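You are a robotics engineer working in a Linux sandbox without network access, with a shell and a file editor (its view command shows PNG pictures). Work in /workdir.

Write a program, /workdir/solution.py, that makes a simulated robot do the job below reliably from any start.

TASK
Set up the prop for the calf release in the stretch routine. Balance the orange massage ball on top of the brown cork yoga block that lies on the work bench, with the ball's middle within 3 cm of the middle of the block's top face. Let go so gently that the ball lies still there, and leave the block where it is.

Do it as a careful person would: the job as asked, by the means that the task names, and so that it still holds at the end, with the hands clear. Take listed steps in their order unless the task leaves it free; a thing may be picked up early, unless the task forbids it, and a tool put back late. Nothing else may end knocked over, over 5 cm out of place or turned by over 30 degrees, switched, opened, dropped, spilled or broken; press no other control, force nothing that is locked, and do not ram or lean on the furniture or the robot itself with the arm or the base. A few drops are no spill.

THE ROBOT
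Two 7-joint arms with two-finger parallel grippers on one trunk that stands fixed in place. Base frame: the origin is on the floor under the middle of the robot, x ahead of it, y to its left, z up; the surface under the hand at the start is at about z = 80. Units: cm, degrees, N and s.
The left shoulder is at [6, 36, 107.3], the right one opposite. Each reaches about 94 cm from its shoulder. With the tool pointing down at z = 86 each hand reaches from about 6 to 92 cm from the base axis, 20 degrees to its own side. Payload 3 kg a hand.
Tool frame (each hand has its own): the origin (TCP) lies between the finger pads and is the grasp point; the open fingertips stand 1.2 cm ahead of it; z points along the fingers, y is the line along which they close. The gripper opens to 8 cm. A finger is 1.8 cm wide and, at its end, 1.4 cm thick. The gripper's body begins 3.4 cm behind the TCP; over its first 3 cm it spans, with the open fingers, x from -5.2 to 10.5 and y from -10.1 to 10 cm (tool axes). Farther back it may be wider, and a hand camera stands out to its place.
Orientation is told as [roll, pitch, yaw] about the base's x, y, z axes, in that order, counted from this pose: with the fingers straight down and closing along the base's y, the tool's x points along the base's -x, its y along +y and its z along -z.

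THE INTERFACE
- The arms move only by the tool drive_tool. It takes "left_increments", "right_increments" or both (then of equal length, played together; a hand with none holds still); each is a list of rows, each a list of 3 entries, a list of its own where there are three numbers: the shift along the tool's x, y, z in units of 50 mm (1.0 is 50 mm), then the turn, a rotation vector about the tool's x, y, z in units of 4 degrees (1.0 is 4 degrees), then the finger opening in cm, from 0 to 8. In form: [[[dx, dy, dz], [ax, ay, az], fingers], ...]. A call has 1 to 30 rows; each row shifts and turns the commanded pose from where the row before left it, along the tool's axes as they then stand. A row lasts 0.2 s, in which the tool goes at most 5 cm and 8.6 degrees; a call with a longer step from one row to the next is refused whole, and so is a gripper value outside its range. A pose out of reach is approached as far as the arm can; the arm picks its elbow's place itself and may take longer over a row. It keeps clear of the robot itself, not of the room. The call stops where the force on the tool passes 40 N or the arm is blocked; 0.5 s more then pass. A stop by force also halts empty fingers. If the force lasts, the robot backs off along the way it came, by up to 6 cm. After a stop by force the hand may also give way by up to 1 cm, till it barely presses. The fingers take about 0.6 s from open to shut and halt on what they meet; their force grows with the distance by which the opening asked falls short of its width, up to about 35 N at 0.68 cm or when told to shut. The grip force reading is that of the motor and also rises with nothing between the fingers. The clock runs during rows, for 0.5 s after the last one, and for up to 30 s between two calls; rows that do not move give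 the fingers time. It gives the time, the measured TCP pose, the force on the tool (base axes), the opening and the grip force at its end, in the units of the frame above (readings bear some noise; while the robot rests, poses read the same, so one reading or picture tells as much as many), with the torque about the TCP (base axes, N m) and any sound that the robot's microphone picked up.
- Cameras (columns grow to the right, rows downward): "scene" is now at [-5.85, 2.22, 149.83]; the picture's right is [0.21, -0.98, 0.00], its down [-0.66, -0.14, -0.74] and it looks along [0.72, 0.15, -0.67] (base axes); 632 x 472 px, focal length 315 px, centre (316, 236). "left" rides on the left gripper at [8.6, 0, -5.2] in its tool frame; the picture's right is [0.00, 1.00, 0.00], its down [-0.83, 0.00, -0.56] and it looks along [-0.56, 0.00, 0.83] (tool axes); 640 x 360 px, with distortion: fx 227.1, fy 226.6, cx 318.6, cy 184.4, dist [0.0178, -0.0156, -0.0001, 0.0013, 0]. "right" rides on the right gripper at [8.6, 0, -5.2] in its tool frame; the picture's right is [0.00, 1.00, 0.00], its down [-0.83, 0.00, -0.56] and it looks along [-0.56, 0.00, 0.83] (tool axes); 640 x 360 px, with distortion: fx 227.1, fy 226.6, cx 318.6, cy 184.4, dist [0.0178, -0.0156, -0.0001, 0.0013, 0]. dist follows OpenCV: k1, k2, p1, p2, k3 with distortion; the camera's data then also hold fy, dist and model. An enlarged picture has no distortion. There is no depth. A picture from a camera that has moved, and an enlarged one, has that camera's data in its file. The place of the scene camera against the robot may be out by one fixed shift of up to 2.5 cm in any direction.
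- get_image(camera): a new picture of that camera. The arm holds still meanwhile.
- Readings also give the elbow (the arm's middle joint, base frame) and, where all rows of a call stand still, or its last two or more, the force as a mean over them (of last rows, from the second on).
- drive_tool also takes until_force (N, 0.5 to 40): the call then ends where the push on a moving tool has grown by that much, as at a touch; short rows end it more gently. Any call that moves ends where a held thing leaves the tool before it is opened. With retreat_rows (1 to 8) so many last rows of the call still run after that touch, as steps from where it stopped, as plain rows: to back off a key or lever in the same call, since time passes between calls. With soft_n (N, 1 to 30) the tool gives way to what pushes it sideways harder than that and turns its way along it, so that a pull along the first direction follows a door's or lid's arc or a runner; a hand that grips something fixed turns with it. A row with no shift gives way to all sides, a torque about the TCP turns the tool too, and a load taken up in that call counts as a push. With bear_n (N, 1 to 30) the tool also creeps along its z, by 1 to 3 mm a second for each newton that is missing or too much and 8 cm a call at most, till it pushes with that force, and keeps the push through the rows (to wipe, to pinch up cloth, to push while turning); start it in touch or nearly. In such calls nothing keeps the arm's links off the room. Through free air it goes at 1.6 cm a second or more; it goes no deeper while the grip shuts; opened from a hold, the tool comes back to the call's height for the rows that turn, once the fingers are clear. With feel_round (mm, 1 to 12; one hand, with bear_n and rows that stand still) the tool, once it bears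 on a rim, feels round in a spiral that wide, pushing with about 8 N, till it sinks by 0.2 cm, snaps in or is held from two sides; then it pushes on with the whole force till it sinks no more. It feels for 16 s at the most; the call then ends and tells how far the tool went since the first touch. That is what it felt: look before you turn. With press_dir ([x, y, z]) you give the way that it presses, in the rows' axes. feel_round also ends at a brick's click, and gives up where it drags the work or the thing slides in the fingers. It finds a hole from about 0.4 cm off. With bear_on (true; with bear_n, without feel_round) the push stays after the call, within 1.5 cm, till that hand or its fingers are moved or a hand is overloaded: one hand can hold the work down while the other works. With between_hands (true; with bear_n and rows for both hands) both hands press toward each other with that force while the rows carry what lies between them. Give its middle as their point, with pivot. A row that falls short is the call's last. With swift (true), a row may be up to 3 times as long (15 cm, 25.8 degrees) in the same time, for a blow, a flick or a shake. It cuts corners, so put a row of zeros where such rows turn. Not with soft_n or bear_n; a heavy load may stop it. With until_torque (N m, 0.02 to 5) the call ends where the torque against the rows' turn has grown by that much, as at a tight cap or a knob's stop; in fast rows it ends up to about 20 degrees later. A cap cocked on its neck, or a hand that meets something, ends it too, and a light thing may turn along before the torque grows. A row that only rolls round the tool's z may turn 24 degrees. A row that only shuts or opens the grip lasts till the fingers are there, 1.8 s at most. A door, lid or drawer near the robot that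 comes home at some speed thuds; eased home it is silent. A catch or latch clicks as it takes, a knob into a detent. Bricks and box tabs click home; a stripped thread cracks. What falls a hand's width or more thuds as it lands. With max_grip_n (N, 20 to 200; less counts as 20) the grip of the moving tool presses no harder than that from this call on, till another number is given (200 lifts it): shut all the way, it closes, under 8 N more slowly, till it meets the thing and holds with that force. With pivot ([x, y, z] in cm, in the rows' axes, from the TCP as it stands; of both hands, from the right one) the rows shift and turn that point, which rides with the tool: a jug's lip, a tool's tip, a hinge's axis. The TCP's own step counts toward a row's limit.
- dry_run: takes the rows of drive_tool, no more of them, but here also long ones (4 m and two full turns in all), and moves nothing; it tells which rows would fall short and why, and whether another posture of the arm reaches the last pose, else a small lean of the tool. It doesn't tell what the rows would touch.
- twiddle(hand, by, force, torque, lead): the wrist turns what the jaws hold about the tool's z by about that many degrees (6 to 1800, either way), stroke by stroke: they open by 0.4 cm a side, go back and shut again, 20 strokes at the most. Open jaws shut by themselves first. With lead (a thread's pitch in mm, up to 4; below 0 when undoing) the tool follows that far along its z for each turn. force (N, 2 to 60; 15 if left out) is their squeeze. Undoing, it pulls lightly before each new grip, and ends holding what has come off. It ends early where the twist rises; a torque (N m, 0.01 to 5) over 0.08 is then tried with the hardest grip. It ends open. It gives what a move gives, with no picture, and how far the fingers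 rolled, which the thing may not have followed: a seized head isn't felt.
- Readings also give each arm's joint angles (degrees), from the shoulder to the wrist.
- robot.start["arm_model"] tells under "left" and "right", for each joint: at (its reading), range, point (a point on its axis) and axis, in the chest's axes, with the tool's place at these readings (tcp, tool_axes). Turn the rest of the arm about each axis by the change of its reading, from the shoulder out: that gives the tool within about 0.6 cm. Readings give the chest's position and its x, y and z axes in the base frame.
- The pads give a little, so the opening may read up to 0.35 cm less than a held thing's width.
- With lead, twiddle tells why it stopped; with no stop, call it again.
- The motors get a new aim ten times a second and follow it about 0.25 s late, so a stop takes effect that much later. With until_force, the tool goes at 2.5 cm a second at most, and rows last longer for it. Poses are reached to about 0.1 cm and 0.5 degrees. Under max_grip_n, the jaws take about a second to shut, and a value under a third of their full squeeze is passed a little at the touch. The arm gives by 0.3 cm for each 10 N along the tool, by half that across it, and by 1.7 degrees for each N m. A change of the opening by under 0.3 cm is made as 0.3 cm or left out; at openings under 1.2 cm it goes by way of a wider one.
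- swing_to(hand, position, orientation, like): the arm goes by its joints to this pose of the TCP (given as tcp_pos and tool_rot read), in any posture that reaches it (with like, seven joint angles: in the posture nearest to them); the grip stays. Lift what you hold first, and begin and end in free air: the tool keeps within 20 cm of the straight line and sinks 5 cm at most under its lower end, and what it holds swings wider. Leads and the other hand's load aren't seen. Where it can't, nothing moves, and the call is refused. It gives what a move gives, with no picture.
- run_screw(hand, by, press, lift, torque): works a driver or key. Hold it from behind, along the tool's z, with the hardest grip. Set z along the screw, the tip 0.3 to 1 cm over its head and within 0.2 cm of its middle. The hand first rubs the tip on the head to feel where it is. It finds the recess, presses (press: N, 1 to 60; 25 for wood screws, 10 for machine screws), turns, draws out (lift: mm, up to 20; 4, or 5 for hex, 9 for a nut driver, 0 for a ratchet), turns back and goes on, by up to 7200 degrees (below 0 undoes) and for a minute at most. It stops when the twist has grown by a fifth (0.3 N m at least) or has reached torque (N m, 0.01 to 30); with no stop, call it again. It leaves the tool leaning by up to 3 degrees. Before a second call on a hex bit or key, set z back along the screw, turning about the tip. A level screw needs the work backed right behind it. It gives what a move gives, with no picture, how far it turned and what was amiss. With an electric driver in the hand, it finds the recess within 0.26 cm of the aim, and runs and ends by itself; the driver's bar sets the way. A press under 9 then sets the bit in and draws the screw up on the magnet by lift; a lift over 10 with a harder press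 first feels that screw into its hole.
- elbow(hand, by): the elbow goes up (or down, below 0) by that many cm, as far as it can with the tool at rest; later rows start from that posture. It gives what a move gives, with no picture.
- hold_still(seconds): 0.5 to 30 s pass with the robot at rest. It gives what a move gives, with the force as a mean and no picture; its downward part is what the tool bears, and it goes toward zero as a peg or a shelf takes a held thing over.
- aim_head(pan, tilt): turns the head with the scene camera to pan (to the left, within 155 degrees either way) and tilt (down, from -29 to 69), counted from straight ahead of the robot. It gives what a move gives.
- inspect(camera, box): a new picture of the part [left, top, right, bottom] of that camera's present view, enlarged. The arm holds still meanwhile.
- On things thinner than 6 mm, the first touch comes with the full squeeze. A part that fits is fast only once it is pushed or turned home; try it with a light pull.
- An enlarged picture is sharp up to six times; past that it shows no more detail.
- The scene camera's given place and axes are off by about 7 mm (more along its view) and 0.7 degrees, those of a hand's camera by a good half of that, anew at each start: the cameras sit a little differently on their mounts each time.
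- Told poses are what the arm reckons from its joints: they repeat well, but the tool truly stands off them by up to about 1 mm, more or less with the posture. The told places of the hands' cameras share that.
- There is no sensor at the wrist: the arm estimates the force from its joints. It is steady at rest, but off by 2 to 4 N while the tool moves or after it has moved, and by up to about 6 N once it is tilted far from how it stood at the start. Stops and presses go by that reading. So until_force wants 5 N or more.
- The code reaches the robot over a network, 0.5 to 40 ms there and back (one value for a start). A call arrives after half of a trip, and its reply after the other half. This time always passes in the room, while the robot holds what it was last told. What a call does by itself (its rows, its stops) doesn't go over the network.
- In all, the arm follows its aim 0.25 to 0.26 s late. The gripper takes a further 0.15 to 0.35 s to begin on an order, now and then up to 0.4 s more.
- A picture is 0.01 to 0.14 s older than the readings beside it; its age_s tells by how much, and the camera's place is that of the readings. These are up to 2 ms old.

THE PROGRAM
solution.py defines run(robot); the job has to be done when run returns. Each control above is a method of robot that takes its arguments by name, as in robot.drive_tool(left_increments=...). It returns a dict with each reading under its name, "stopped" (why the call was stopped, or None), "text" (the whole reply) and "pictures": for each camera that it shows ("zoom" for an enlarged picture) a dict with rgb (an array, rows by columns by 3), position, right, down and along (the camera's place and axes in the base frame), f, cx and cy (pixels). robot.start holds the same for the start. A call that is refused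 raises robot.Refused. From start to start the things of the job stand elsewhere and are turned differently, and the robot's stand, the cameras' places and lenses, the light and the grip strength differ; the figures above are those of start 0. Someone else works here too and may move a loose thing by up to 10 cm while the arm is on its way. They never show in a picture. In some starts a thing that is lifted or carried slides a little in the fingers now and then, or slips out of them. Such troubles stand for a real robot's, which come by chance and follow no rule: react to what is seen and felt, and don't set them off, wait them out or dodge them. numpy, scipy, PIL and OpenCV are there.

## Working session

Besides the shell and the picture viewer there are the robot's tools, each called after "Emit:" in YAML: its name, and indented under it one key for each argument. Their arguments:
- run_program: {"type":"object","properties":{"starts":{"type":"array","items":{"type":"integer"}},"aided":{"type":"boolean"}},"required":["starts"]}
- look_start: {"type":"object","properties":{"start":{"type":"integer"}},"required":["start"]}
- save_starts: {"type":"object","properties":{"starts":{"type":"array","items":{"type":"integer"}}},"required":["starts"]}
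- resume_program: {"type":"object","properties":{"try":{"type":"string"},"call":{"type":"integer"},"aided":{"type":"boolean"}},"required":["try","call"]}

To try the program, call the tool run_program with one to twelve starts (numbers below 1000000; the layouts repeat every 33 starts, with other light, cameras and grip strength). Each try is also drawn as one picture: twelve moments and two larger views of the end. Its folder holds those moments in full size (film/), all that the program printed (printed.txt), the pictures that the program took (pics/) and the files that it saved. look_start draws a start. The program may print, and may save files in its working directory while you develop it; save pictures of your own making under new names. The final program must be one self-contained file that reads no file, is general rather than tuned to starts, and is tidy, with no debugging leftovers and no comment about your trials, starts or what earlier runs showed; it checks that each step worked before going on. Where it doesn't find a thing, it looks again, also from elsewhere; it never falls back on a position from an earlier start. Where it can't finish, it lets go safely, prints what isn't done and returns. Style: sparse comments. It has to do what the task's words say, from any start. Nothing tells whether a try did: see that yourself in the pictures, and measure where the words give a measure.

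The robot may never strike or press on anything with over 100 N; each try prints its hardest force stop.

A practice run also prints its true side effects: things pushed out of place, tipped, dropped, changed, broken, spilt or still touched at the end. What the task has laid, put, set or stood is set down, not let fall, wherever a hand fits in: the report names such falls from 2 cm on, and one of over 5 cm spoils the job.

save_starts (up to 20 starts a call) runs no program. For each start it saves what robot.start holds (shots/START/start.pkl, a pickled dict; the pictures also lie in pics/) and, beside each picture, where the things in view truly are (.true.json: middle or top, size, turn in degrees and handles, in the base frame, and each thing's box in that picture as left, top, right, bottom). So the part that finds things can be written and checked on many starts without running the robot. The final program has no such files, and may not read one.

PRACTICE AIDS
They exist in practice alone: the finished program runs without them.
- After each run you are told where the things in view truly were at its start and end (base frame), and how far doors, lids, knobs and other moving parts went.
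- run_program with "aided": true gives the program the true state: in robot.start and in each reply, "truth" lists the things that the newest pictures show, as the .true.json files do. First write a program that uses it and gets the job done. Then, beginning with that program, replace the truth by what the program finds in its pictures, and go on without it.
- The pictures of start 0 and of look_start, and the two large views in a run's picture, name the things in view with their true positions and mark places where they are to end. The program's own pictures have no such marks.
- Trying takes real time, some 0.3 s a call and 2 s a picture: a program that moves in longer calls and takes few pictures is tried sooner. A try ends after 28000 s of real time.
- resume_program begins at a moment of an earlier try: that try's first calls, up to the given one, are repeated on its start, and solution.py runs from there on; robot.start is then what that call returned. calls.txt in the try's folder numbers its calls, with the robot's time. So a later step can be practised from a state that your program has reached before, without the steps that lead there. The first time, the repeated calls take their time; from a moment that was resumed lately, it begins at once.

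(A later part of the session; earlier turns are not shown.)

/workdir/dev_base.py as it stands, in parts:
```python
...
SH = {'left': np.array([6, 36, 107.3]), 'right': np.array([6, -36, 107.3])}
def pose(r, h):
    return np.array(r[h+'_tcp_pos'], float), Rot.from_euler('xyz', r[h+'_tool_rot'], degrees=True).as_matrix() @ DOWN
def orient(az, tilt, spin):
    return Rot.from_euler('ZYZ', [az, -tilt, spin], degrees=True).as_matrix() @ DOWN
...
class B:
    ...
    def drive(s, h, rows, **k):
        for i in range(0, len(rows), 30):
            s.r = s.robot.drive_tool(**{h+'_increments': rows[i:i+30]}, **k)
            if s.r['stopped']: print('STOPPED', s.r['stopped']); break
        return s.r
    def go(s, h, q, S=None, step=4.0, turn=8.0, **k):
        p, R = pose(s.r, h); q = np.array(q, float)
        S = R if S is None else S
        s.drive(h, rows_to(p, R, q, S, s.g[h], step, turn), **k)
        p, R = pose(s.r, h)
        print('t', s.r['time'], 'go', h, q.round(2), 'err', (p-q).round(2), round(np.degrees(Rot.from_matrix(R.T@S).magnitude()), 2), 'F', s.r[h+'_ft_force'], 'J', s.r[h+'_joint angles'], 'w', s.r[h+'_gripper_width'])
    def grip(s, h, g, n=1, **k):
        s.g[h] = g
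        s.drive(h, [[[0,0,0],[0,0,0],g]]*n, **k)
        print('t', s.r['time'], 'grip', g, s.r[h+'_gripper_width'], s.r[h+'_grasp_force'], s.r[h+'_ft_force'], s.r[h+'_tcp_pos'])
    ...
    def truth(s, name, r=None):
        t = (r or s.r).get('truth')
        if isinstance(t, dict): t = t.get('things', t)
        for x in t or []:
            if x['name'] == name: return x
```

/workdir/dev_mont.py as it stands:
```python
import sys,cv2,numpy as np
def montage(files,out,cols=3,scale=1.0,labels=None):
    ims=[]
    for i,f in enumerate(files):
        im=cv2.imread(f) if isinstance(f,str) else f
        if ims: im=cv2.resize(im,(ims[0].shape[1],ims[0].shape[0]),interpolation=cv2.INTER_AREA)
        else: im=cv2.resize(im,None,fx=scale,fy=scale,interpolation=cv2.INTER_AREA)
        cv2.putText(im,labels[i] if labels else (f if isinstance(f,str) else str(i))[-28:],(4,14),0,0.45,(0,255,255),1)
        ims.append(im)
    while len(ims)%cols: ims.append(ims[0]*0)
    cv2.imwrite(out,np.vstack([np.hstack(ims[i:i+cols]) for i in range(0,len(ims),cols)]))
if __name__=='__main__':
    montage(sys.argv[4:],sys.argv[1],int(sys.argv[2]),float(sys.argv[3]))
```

View /workdir/pics/m1.jpg

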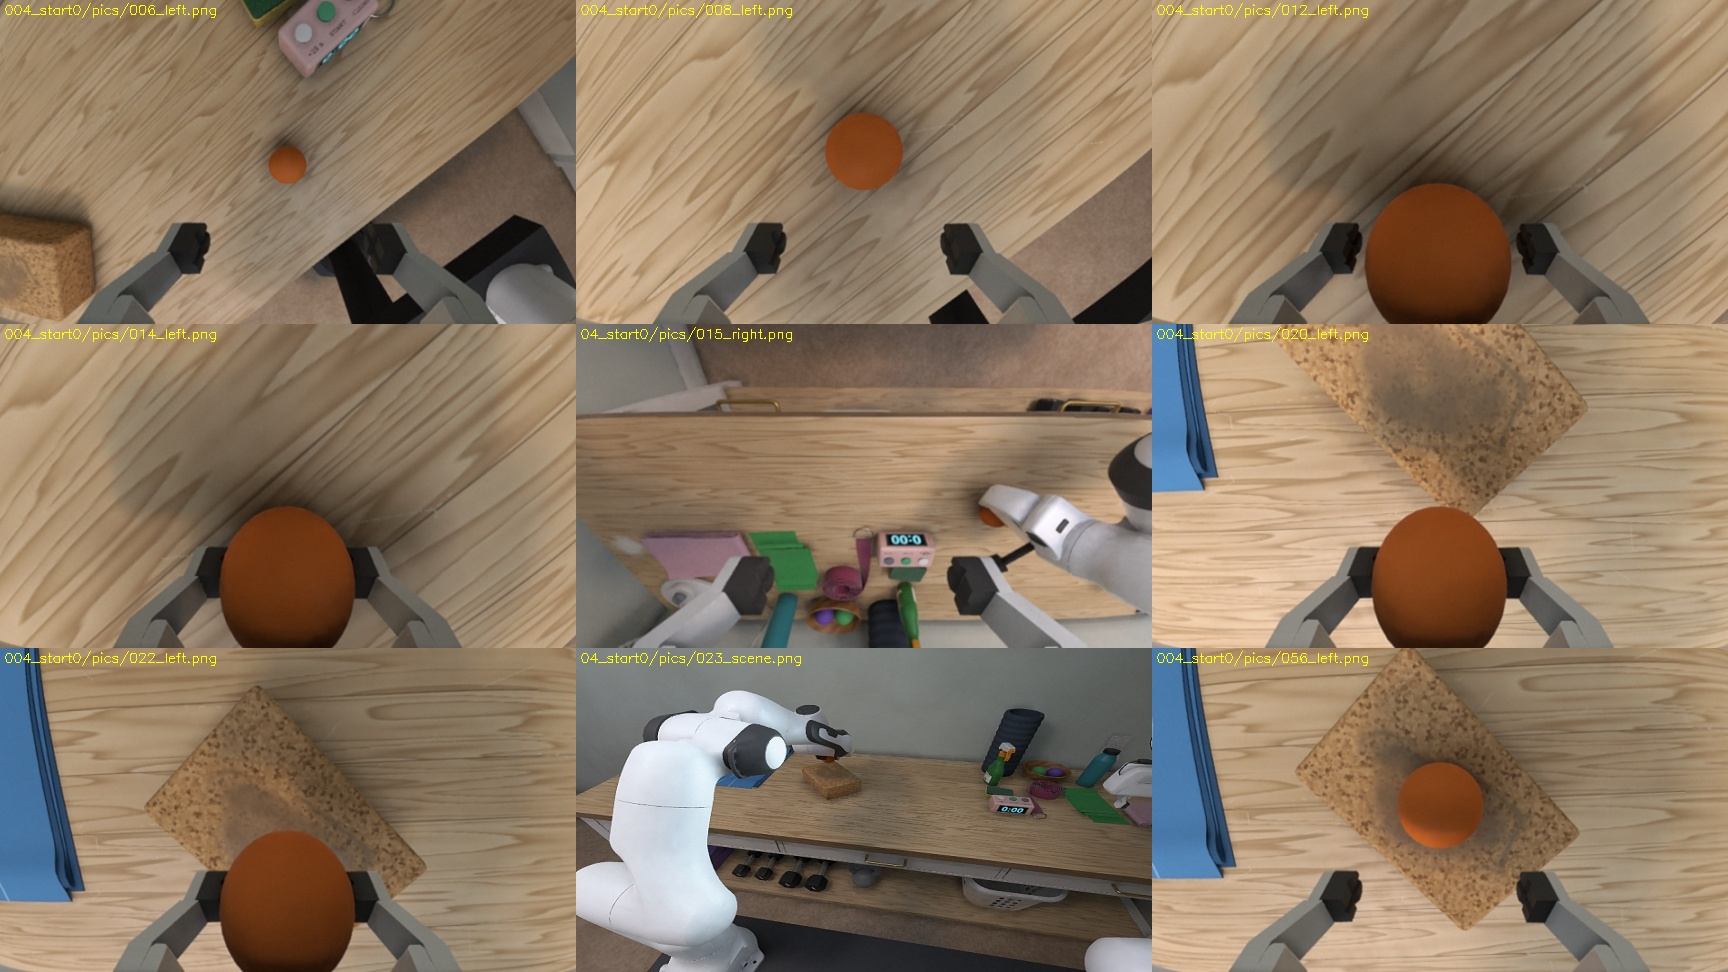

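```bash
cd /workdir; cat dev_base.py > solution.py; cat >> solution.py <<'E'
def azim(h, p): return np.degrees(np.arctan2(p[1]-SH[h][1], p[0]-SH[h][0]))
def run(robot):
    b = B(robot)
    h = 'left'
    bl = lambda: np.array(b.truth('massage ball')['centre'])
    b.go(h, [55, 25, 112], orient(0, 0, -90))
    b.go(h, [62, 15, 100], orient(0, 0, -178))
    b.go('right', [62, -15, 108], orient(90, 50, 0)); robot.get_image(camera='right')
    b.go(h, [62, 15, 100], orient(0, 0, -90)); robot.get_image(camera='right')
    b.go(h, [62, 15, 108], orient(0, 0, -178))
    b.go('right', [45, -45, 112], orient(0,0,0))
    def pick():
        c = bl(); S = orient(azim(h, c), 25, 180)
        b.go(h, c-S[:,2]*9, S)
        c = bl()
        b.go(h, c-S[:,2]*7, S)
        b.go(h, c, S, step=1.5)
        b.grip(h, 0)
        return c, S
    c, S = pick()
    b.go(h, c+[0,0,2], S, step=2)
    b.drive(h, [[(S.T@[0,0,-0.1]/5).tolist(), [0,0,0], 0]]*30, until_force=5)
    print(b.r['time'], b.r[h+'_tcp_pos'], b.r[h+'_ft_force'], bl())
    b.grip(h, 8); print(bl()); b.r = robot.hold_still(seconds=2); print('FAST OPEN', bl(), b.r[h+'_tcp_pos'])
    for hgt, v in ((1.5, 0.6), (1.5, 1.5), (11, 1.5)):
        b.go(h, pose(b.r, h)[0]+[0,0,8])
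        c, S = pick()
        b.go(h, [62, -15, 83.1+hgt], S, step=2)
        b.drive(h, [[(S.T@[0,v,0]/5).tolist(), [0,0,0], 0]]*3 + [[(S.T@[0,v,0]/5).tolist(), [0,0,0], 8]]*3+ [[(S.T@[0,v,2]/5).tolist(), [0,0,0], 8]]*3)
        b.g[h] = 8
        print('ROLL', hgt, v*5, bl(), end=' ')
        for i in range(8):
            b.r = robot.hold_still(seconds=0.5 if i < 5 else 2); print(bl(), end=' ')
        print()
E
```

```text
(no output)
```

Emit:
run_program:
  starts: [0]
  aided: true

```text
start 0: the program ran to its end; ended at 102 s after 61 calls; force stops 0; side effects: massage ball orange was dropped, not set down; picture: runs/005_start0/film.png
truly, at the start (base frame, cm): massage ball middle [65.5, -16.5, 83.1], turned 137.0 degrees; yoga block middle [84.5, 32.7, 83.8], turned -138.0 degrees; add key middle [78.1, -30.5, 85.9], slid to -0.0 (shut 0.0, open 0.2); start key middle [78.1, -34.5, 85.9], slid to -0.0 (shut 0.0, open 0.2); hold timer middle [77.5, -34.5, 82.9], turned -90.0 degrees; clear key middle [78.1, -38.5, 85.9], slid to -0.0 (shut 0.0, open 0.2); strap ring middle [74.7, -44.5, 80.2], turned 0.0 degrees; sponge middle [87.5, -32.5, 81.6]; mat spray trigger middle [96.0, -31.9, 98.0], turned to -0.0 degrees (shut 0.0, open 20.0)
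truly, at the end (base frame, cm): massage ball middle [62.0, -6.4, 83.1], turned 169.0 degrees; yoga block middle [84.5, 32.7, 83.8], turned -138.0 degrees; middle bench drawer middle [70.0, 5.0, 66.8], slid to 0.0 (shut 0.0, open 36.0); add key middle [78.1, -30.5, 85.9], slid to -0.0 (shut 0.0, open 0.2); start key middle [78.1, -34.5, 85.9], slid to -0.0 (shut 0.0, open 0.2); hold timer middle [77.5, -34.5, 82.9], turned -90.0 degrees; clear key middle [78.1, -38.5, 85.9], slid to -0.0 (shut 0.0, open 0.2); strap ring middle [74.7, -44.5, 80.2], turned 0.0 degrees; sponge middle [87.5, -32.5, 81.6]
truly, parts that move: add key slides from 0 (shut) to 2 (open) mm: -0 at the start, -0 to -0 on the way, -0 at the end; start key slides from 0 (shut) to 2 (open) mm: -0 at the start, -0 to -0 on the way, -0 at the end; clear key slides from 0 (shut) to 2 (open) mm: -0 at the start, -0 to -0 on the way, -0 at the end; mat spray trigger turns from 0 (shut) to 20 (open) degrees: -0 at the start, -0 to -0 on the way, -0 at the end; middle bench drawer slides from 0 (shut) to 360 (open) mm: 0 at the start, 0 to 0 on the way, 0 at the end
7.98
t 37.6 go left [ 63.28 -14.54  89.44] err [ 0.02 -0.05  0.07] 0.1 F [1.6, -0.7, 2.9] J [33.3, 41.0, 8.8, 94.4, -13.4, 20.2, -171.3] w 7.98
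t 39.1 go left [ 65.5 -16.5  83.1] err [-0.09 -0.09  0.  ] 0.14 F [2.4, -2.0, 3.4] J [35.7, 52.6, 6.5, 83.6, -12.2, 19.3, -172.3] w 7.98
t 40.9 grip 0 5.7 34.3 [1.8, -0.4, 3.5] [65.43, -16.51, 82.99]
t 42.0 go left [ 62.  -15.   84.6] err [ 0.    0.01 -0.05] 0.14 F [2.2, -0.8, 0.7] J [36.3, 45.1, 6.0, 95.1, -13.6, 15.3, -169.6] w 5.7
ROLL 1.5 3.0 [ 62.2 -12.4  83.1] [ 62.2 -12.4  83.1] [ 62.2 -12.4  83.1] [ 62.2 -12.4  83.1] [ 62.2 -12.4  83.1] [ 62.2 -12.4  83.1] [ 62.2 -12.4  83.1] [ 62.2 -12.4  83.1] [ 62.2 -12.4  83.1] 
t 58.1 go left [61.95 -9.64 98.62] err [0.01 0.03 0.05] 0.1 F [2.3, -2.0, 1.7] J [26.5, 25.9, 13.4, 105.2, -9.9, 24.8, -176.0] w 8.02
t 59.0 go left [59.32 -9.92 91.26] err [0.05 0.01 0.01] 0.25 F [1.9, -0.6, 4.4] J [31.8, 30.2, 8.5, 110.5, -12.7, 14.7, -171.1] w 8.02
t 59.7 go left [ 59.96 -10.47  89.44] err [-0.06  0.04 -0.02] 0.53 F [1.7, -0.5, 3.1] J [32.1, 33.3, 8.2, 108.2, -13.1, 14.3, -170.3] w 8.02
t 61.2 go left [ 62.2 -12.4  83.1] err [ 0.05 -0.05 -0.03] 0.15 F [2.0, 0.1, 4.2] J [33.7, 44.9, 6.6, 98.5, -15.4, 12.2, -169.2] w 8.02
t 62.8 grip 0 5.74 31.6 [2.1, -1.1, 2.7] [62.23, -12.44, 83.04]
t 63.8 go left [ 62.  -15.   84.6] err [-0.02 -0.08  0.  ] 0.26 F [2.4, 0.4, 2.2] J [36.7, 45.1, 5.6, 95.1, -13.1, 15.1, -169.3] w 5.74
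ROLL 1.5 7.5 [62.3 -6.2 83.1] [62.3 -6.2 83.1] [62.3 -6.2 83.1] [62.3 -6.2 83.1] [62.3 -6.2 83.1] [62.3 -6.2 83.1] [62.3 -6.2 83.1] [62.3 -6.2 83.1] [62.3 -6.2 83.1] 
t 79.6 go left [62.03 -1.48 98.62] err [-0.06  0.04  0.01] 0.14 F [2.4, -1.2, 3.2] J [13.7, 19.0, 20.2, 116.6, -7.5, 20.9, -183.0] w 8.02
t 80.8 go left [59.26 -3.92 91.26] err [ 0.06 -0.01  0.03] 0.43 F [1.5, -0.7, 2.6] J [23.7, 25.3, 11.9, 119.0, -16.7, 11.4, -168.1] w 8.02
t 81.5 go left [59.93 -4.43 89.44] err [ 0.04 -0.02 -0.02] 0.32 F [2.2, -0.7, 3.8] J [27.2, 28.4, 8.5, 117.0, -14.9, 10.0, -168.7] w 8.02
t 83.0 go left [62.3 -6.2 83.1] err [-0.05 -0.01  0.03] 0.24 F [3.7, -1.5, 3.4] J [29.8, 39.7, 5.7, 108.3, -17.6, 7.7, -166.4] w 8.02
t 84.6 grip 0 5.7 35.0 [1.7, -0.8, 3.6] [62.28, -6.17, 83.02]
t 86.7 go left [ 62.  -15.   94.1] err [-0.02  0.    0.06] 0.41 F [2.4, -1.3, 1.4] J [33.7, 35.3, 9.6, 96.3, -16.4, 24.6, -162.8] w 5.7
ROLL 11 7.5 [62.  -6.4 83.1] [62.  -6.4 83.1] [62.  -6.4 83.1] [62.  -6.4 83.1] [62.  -6.4 83.1] [62.  -6.4 83.1] [62.  -6.4 83.1] [62.  -6.4 83.1] [62.  -6.4 83.1]
```

```bash
cd /workdir; sed -n 10,18p runs/005_start0/printed.txt | cut -c1-250; python3 dev_mont.py pics/m1.jpg 2 1.3 $(ls runs/005_start0/pics/*.png | tail -n +4)
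```

```text
t 24.7 grip 0 5.7 34.5 [1.5, -1.0, 3.6] [65.48, -16.53, 83.11]
t 25.6 go left [ 65.5 -16.5  85.1] err [-0.04 -0.01  0.  ] 0.1 F [1.9, -0.8, 1.1] J [34.5, 50.5, 7.9, 84.4, -13.5, 20.9, -171.6] w 5.7
STOPPED stopped in row 27 (left hand): the force on the tool changed by as much as was asked; the commanded pose now lies on the row's line, as far along as the tool got
31.4 [65.53, -16.53, 82.87] [2.6, 0.5, 3.5] [ 65.5 -16.5  82.9]
t 32.6 grip 8 7.98 0.1 [2.7, 0.8, 3.6] [65.53, -16.53, 82.87]
[ 65.5 -16.5  83.1]
FAST OPEN [ 65.5 -16.5  83.1] [65.53, -16.53, 82.87]
t 36.0 go left [ 65.53 -16.53  90.87] err [-0.02 -0.02  0.02] 0.15 F [1.9, -1.8, 1.5] J [34.0, 44.5, 8.8, 85.6, -12.1, 25.5, -172.7] w 7.98
t 36.9 go left [ 62.65 -13.98  91.26] err [ 0.05  0.07 -0.02] 0.1 F [2.9, -1.0, 2.9] J [32.8, 37.8, 9.1, 97.2, -12.8, 20.6, -171.7] w 7.98
```

View /workdir/pics/m1.jpg

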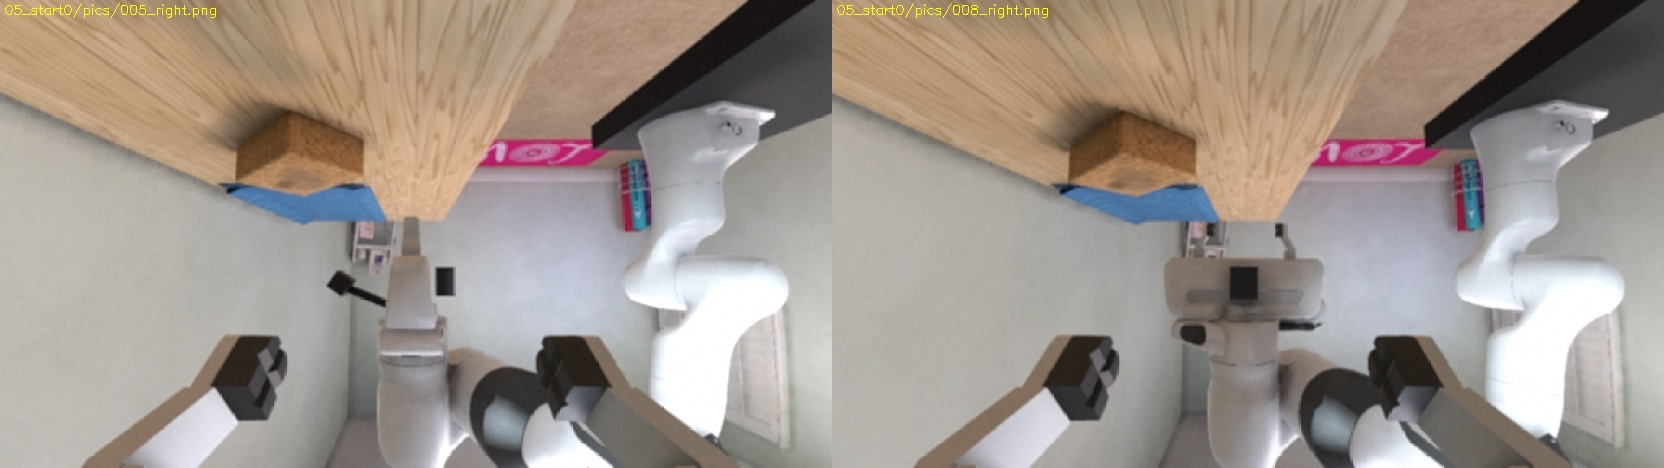

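```bash
cd /workdir; cat > dev_chroma.py <<'E'
import cv2,numpy as np,sys
from dev_mont import montage
ims=[]
for f in ['shots/3/pics/000_left.png','shots/12/pics/000_left.png','shots/20/pics/000_left.png','runs/004_start0/pics/056_left.png','shots/1/pics/000_scene.png']:
    im=cv2.imread(f)
    if 'scene' in f: im=im[80:440]
    L=np.log(cv2.GaussianBlur(im.astype(np.float32),(0,0),1.0)+4)
    rg=L[...,2]-L[...,1]; gb=L[...,1]-L[...,0]
    m=(gb>0.15)&(rg>0.03)
    a,b=np.median(rg[m]),np.median(gb[m]); print(f,a,b)
    cm=lambda x: cv2.applyColorMap(np.clip(128+x*400,0,255).astype(np.uint8),cv2.COLORMAP_TURBO)
    ims+=[im,cm(rg-a),cm(gb-b)]
montage(ims,'pics/m1.jpg',3,0.85)
E
python3 dev_chroma.py
```

```text
shots/3/pics/000_left.png 0.17187214 0.24089003
shots/12/pics/000_left.png 0.21166229 0.262079
shots/20/pics/000_left.png 0.17614365 0.21987057
runs/004_start0/pics/056_left.png 0.15886259 0.22488546
shots/1/pics/000_scene.png 0.17059875 0.25613356
```

View /workdir/pics/m1.jpg

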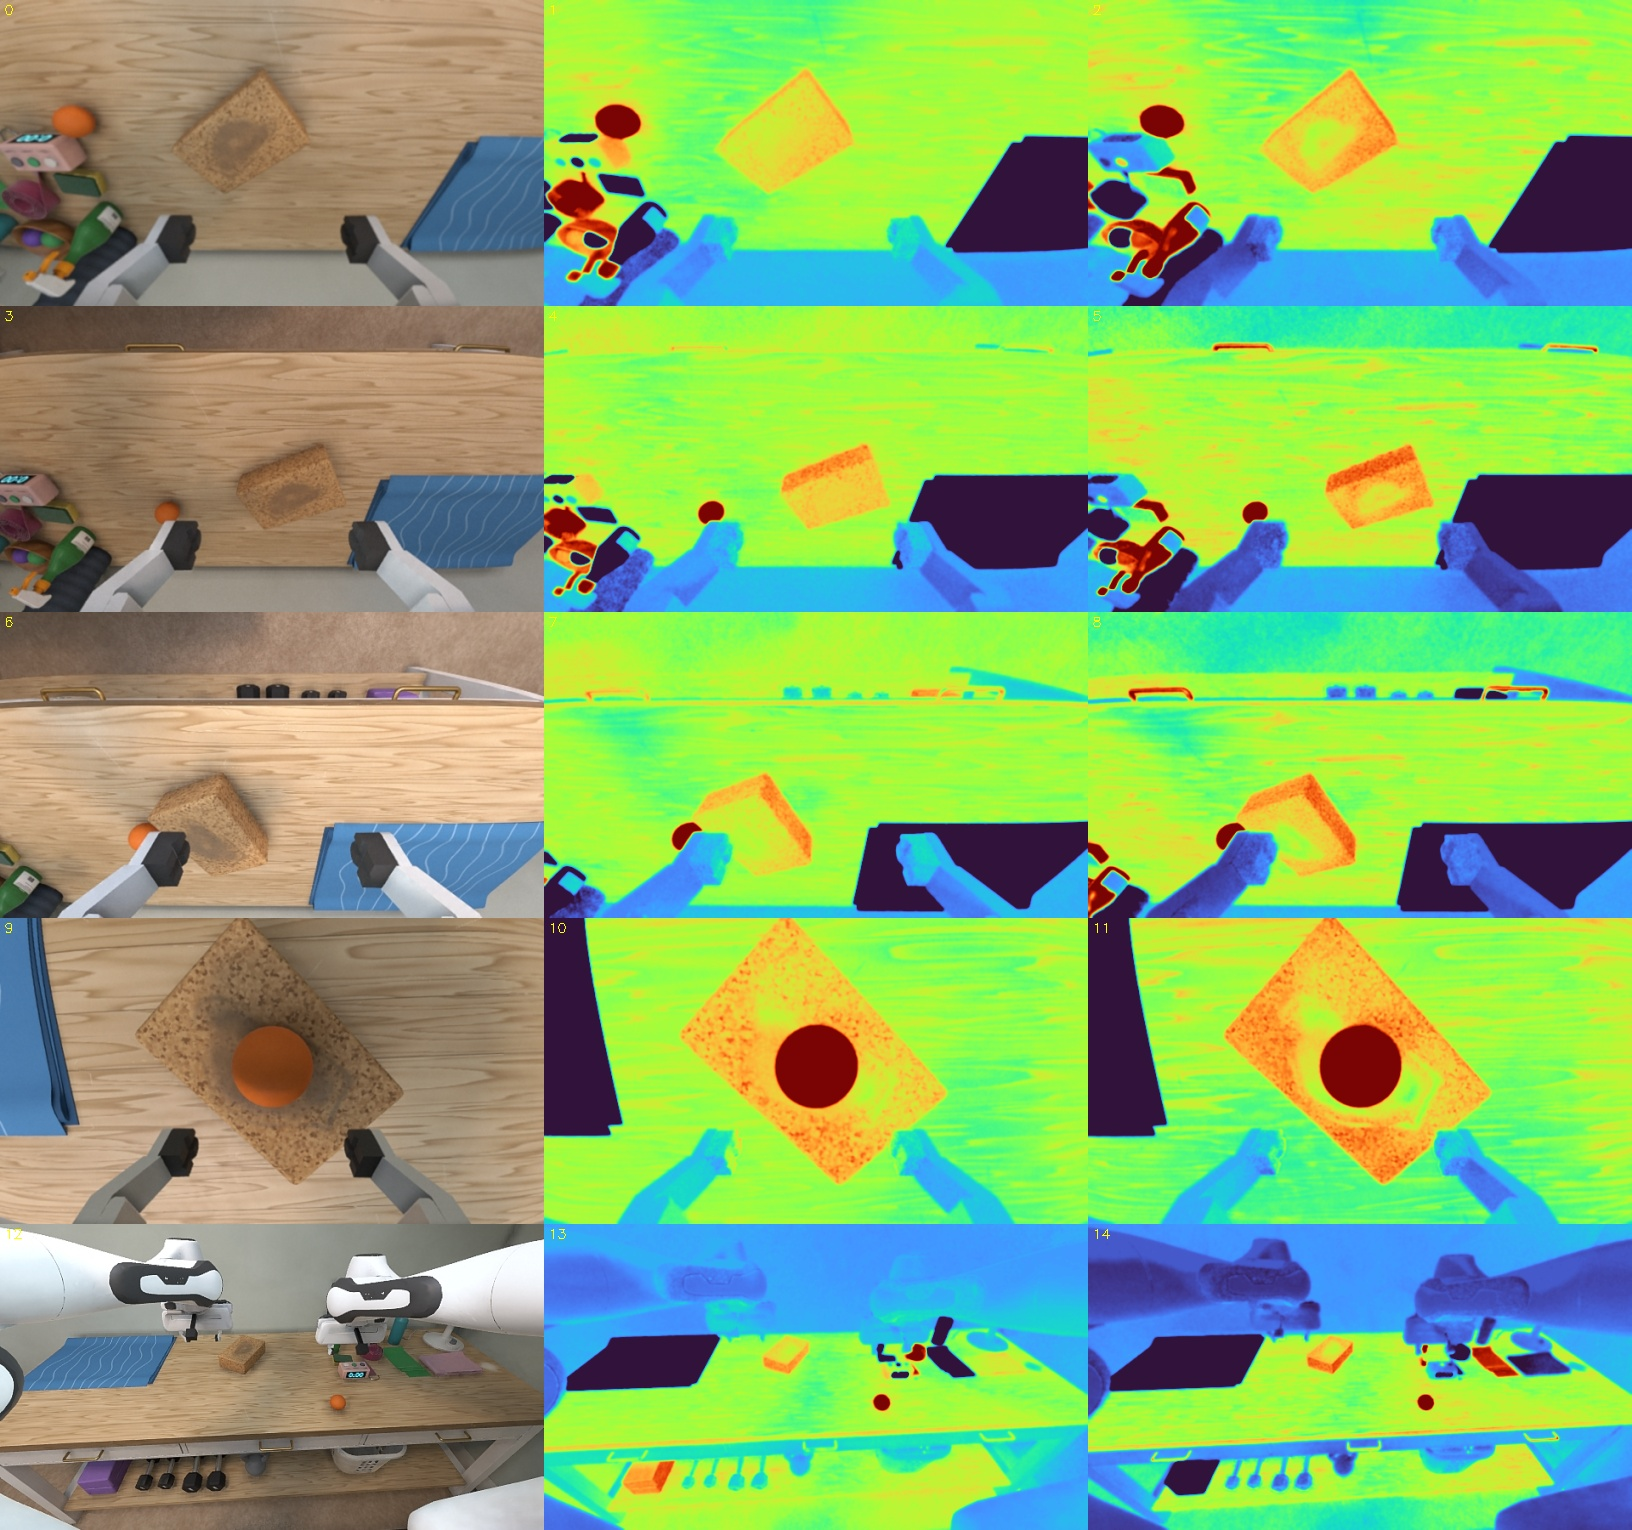

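```bash
cd /workdir; cat > dev_data.py <<'E'
import pickle,json,os,numpy as np
def load(s):
    st=pickle.load(open(f'shots/{s}/start.pkl','rb'));T={}
    for c in ['scene','left','right']:
        for t in json.load(open(f'shots/{s}/pics/000_{c}.true.json'))['things']: T[t['name']]=t
    return st,T
ALL=sorted(int(d) for d in os.listdir('shots'))
E
python3 - <<'E'
from dev_data import *
for s in ALL:
    st,T=load(s)
    b=np.array(T['massage ball']['centre']);k=np.array(T['yoga block']['centre']);k[2]=90.75
    d=lambda p,y:round(float(np.linalg.norm(p-[6,y,107.3])),1)
    o=np.array(T['add key']['centre'])-[78.1,-30.5,85.9] if 'add key' in T else None
    y=np.radians(T['yoga block']['yaw']);q=(b-k)[:2]@np.array([[np.cos(y),-np.sin(y)],[np.sin(y),np.cos(y)]])
    print(s,'ball L/R',d(b,36),d(b,-36),'blk L/R',d(k,36),d(k,-36),'gap',np.linalg.norm(np.maximum(abs(q)-[11.4,7.6],0)).round(1),*( () if o is None else ('off',o[:2].round(1),'ball',(b-o)[:2].round(),'blk',(k-o)[:2].round())), round(st['pictures']['left']['f']))
for s in (29,):
    for n,t in load(s)[1].items():
        if n in('foam roller','mat spray','stretch strap','hold timer'):print(t)
E
```

```text
0 ball L/R 83.0 67.1 blk L/R 80.3 105.6 gap 39.2 off [0. 0.] ball [ 66. -16.] blk [84. 33.] 227
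1 ball L/R 87.6 57.0 blk L/R 93.1 99.9 gap 44.8 off [  0. -10.] ball [ 57. -21.] blk [94. 19.] 227
2 ball L/R 99.3 90.5 blk L/R 90.9 102.2 gap 14.5 off [ 5. -5.] ball [85. -7.] blk [88. 20.] 227
3 ball L/R 90.7 64.4 blk L/R 71.8 76.3 gap 19.6 off [-5. -5.] ball [ 70. -23.] blk [73. 10.] 227
4 ball L/R 70.0 56.1 blk L/R 75.1 84.0 gap 21.7 off [  0. -10.] ball [51. -2.] blk [74. 20.] 227
5 ball L/R 76.4 70.2 blk L/R 88.0 104.8 gap 29.1 off [ 0. -5.] ball [65. -1.] blk [91. 27.] 227
6 ball L/R 76.9 58.4 blk L/R 74.3 93.6 gap 36.4 off [0. 0.] ball [ 56. -17.] blk [77. 22.] 227
7 ball L/R 86.2 88.2 blk L/R 80.3 103.7 gap 14.1 off [0. 0.] ball [82.  2.] blk [84. 30.] 227
8 ball L/R 83.4 68.2 blk L/R 86.7 92.3 gap 17.0 off [ 0. -5.] ball [ 67. -11.] blk [86. 12.] 227
9 ball L/R 91.2 70.6 blk L/R 93.0 108.5 gap 42.8 off [ 0. -5.] ball [ 71. -18.] blk [96. 27.] 227
10 ball L/R 64.9 77.4 blk L/R 80.8 100.2 gap 12.3 off [ 0. -5.] ball [61. 17.] blk [84. 30.] 227
11 ball L/R 80.3 64.8 blk L/R 89.0 96.6 gap 28.8 off [ 0. -5.] ball [ 63. -11.] blk [89. 15.] 227
12 ball L/R 90.3 91.8 blk L/R 72.5 102.5 gap 23.7 227
13 ball L/R 79.8 49.7 blk L/R 73.6 77.4 gap 27.8 off [-5. -5.] ball [ 54. -22.] blk [75.  9.] 227
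14 ball L/R 63.8 64.9 blk L/R 75.9 110.0 gap 41.8 227
15 ball L/R 85.1 81.6 blk L/R 78.2 88.5 gap 8.4 off [ 5. -5.] ball [72.  1.] blk [74. 17.] 227
16 ball L/R 90.2 66.3 blk L/R 76.6 91.2 gap 31.3 off [ 0. -5.] ball [ 67. -21.] blk [78. 22.] 227
17 ball L/R 70.4 79.4 blk L/R 85.0 98.4 gap 13.8 off [ 0. -5.] ball [66. 14.] blk [87. 22.] 227
18 ball L/R 79.8 74.0 blk L/R 81.2 110.7 gap 35.1 227
19 ball L/R 86.0 59.0 blk L/R 75.1 95.4 gap 44.1 off [  0. -10.] ball [ 59. -17.] blk [78. 34.] 227
20 ball L/R 77.7 88.6 blk L/R 69.0 95.5 gap 10.0 off [ 0. -5.] ball [76. 18.] blk [73. 35.] 227
21 ball L/R 71.8 55.6 blk L/R 69.0 81.8 gap 21.8 off [-5.  0.] ball [ 56. -14.] blk [74. 13.] 227
22 ball L/R 68.2 64.1 blk L/R 72.2 93.7 gap 25.9 off [ 0. -5.] ball [56.  1.] blk [75. 30.] 227
23 ball L/R 102.7 95.5 blk L/R 85.3 91.2 gap 9.0 227
24 ball L/R 84.8 63.7 blk L/R 77.1 104.8 gap 50.9 off [-5. -5.] ball [ 68. -17.] blk [86. 40.] 227
25 ball L/R 96.6 59.4 blk L/R 85.3 94.8 gap 48.8 off [  5. -10.] ball [ 55. -30.] blk [81. 22.] 227
26 ball L/R 100.5 86.6 blk L/R 65.7 88.4 gap 35.6 off [-5. -5.] ball [ 92. -13.] blk [74. 29.] 227
27 ball L/R 102.2 65.2 blk L/R 80.6 93.2 gap 48.6 227
28 ball L/R 74.5 80.3 blk L/R 89.9 108.4 gap 17.0 off [ 0. -5.] ball [70. 11.] blk [94. 31.] 227
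29 ball L/R 69.7 63.6 blk L/R 77.7 88.6 gap 20.8 off [-25.  10.] ball [ 81. -16.] blk [103.   3.] 227
30 ball L/R 72.6 60.0 blk L/R 83.6 110.6 gap 44.6 off [0. 0.] ball [ 55. -12.] blk [88. 36.] 227
31 ball L/R 75.6 68.5 blk L/R 93.4 109.0 gap 36.6 227
32 ball L/R 58.0 67.3 blk L/R 88.6 104.2 gap 33.6 off [ -5. -10.] ball [56. 18.] blk [97. 31.] 227
{'name': 'hold timer', 'centre': [52.5, -24.5, 82.9], 'size': [13.0, 7.0, 5.8], 'yaw': -90.0, 'tilt': 0, 'foot_top_z': [80.0, 85.8], 'box': [217, 85, 316, 141]}
{'name': 'mat spray', 'centre': [74.0, -21.5, 91.2], 'size': [9.9, 5.2, 22.5], 'yaw': 8.0, 'tilt': 0, 'foot_top_z': [80.0, 102.5], 'box': [275, 199, 314, 334]}
{'name': 'stretch strap', 'centre': [68.1, -39.9, 81.9], 'corners': [[51.8, -32.5, 80.2], [51.8, -36.5, 80.2], [72.3, -45.0, 80.1], [73.1, -37.1, 80.1]], 'top_z': 84.1, 'own_corners': [[51.8, -36.5, 80.2], [71.1, -42.0, 80.1], [71.1, -42.0, 84.1], [51.8, -32.5, 80.2]], 'lies_open': 0.21, 'box': [160, 103, 236, 226]}
{'name': 'foam roller', 'centre': [88.0, -26.0, 96.5], 'size': [13.9, 13.9, 33.0], 'yaw': 0.0, 'tilt': 0, 'foot_top_z': [80.0, 113.0], 'box': [225, 235, 314, 362]}
```

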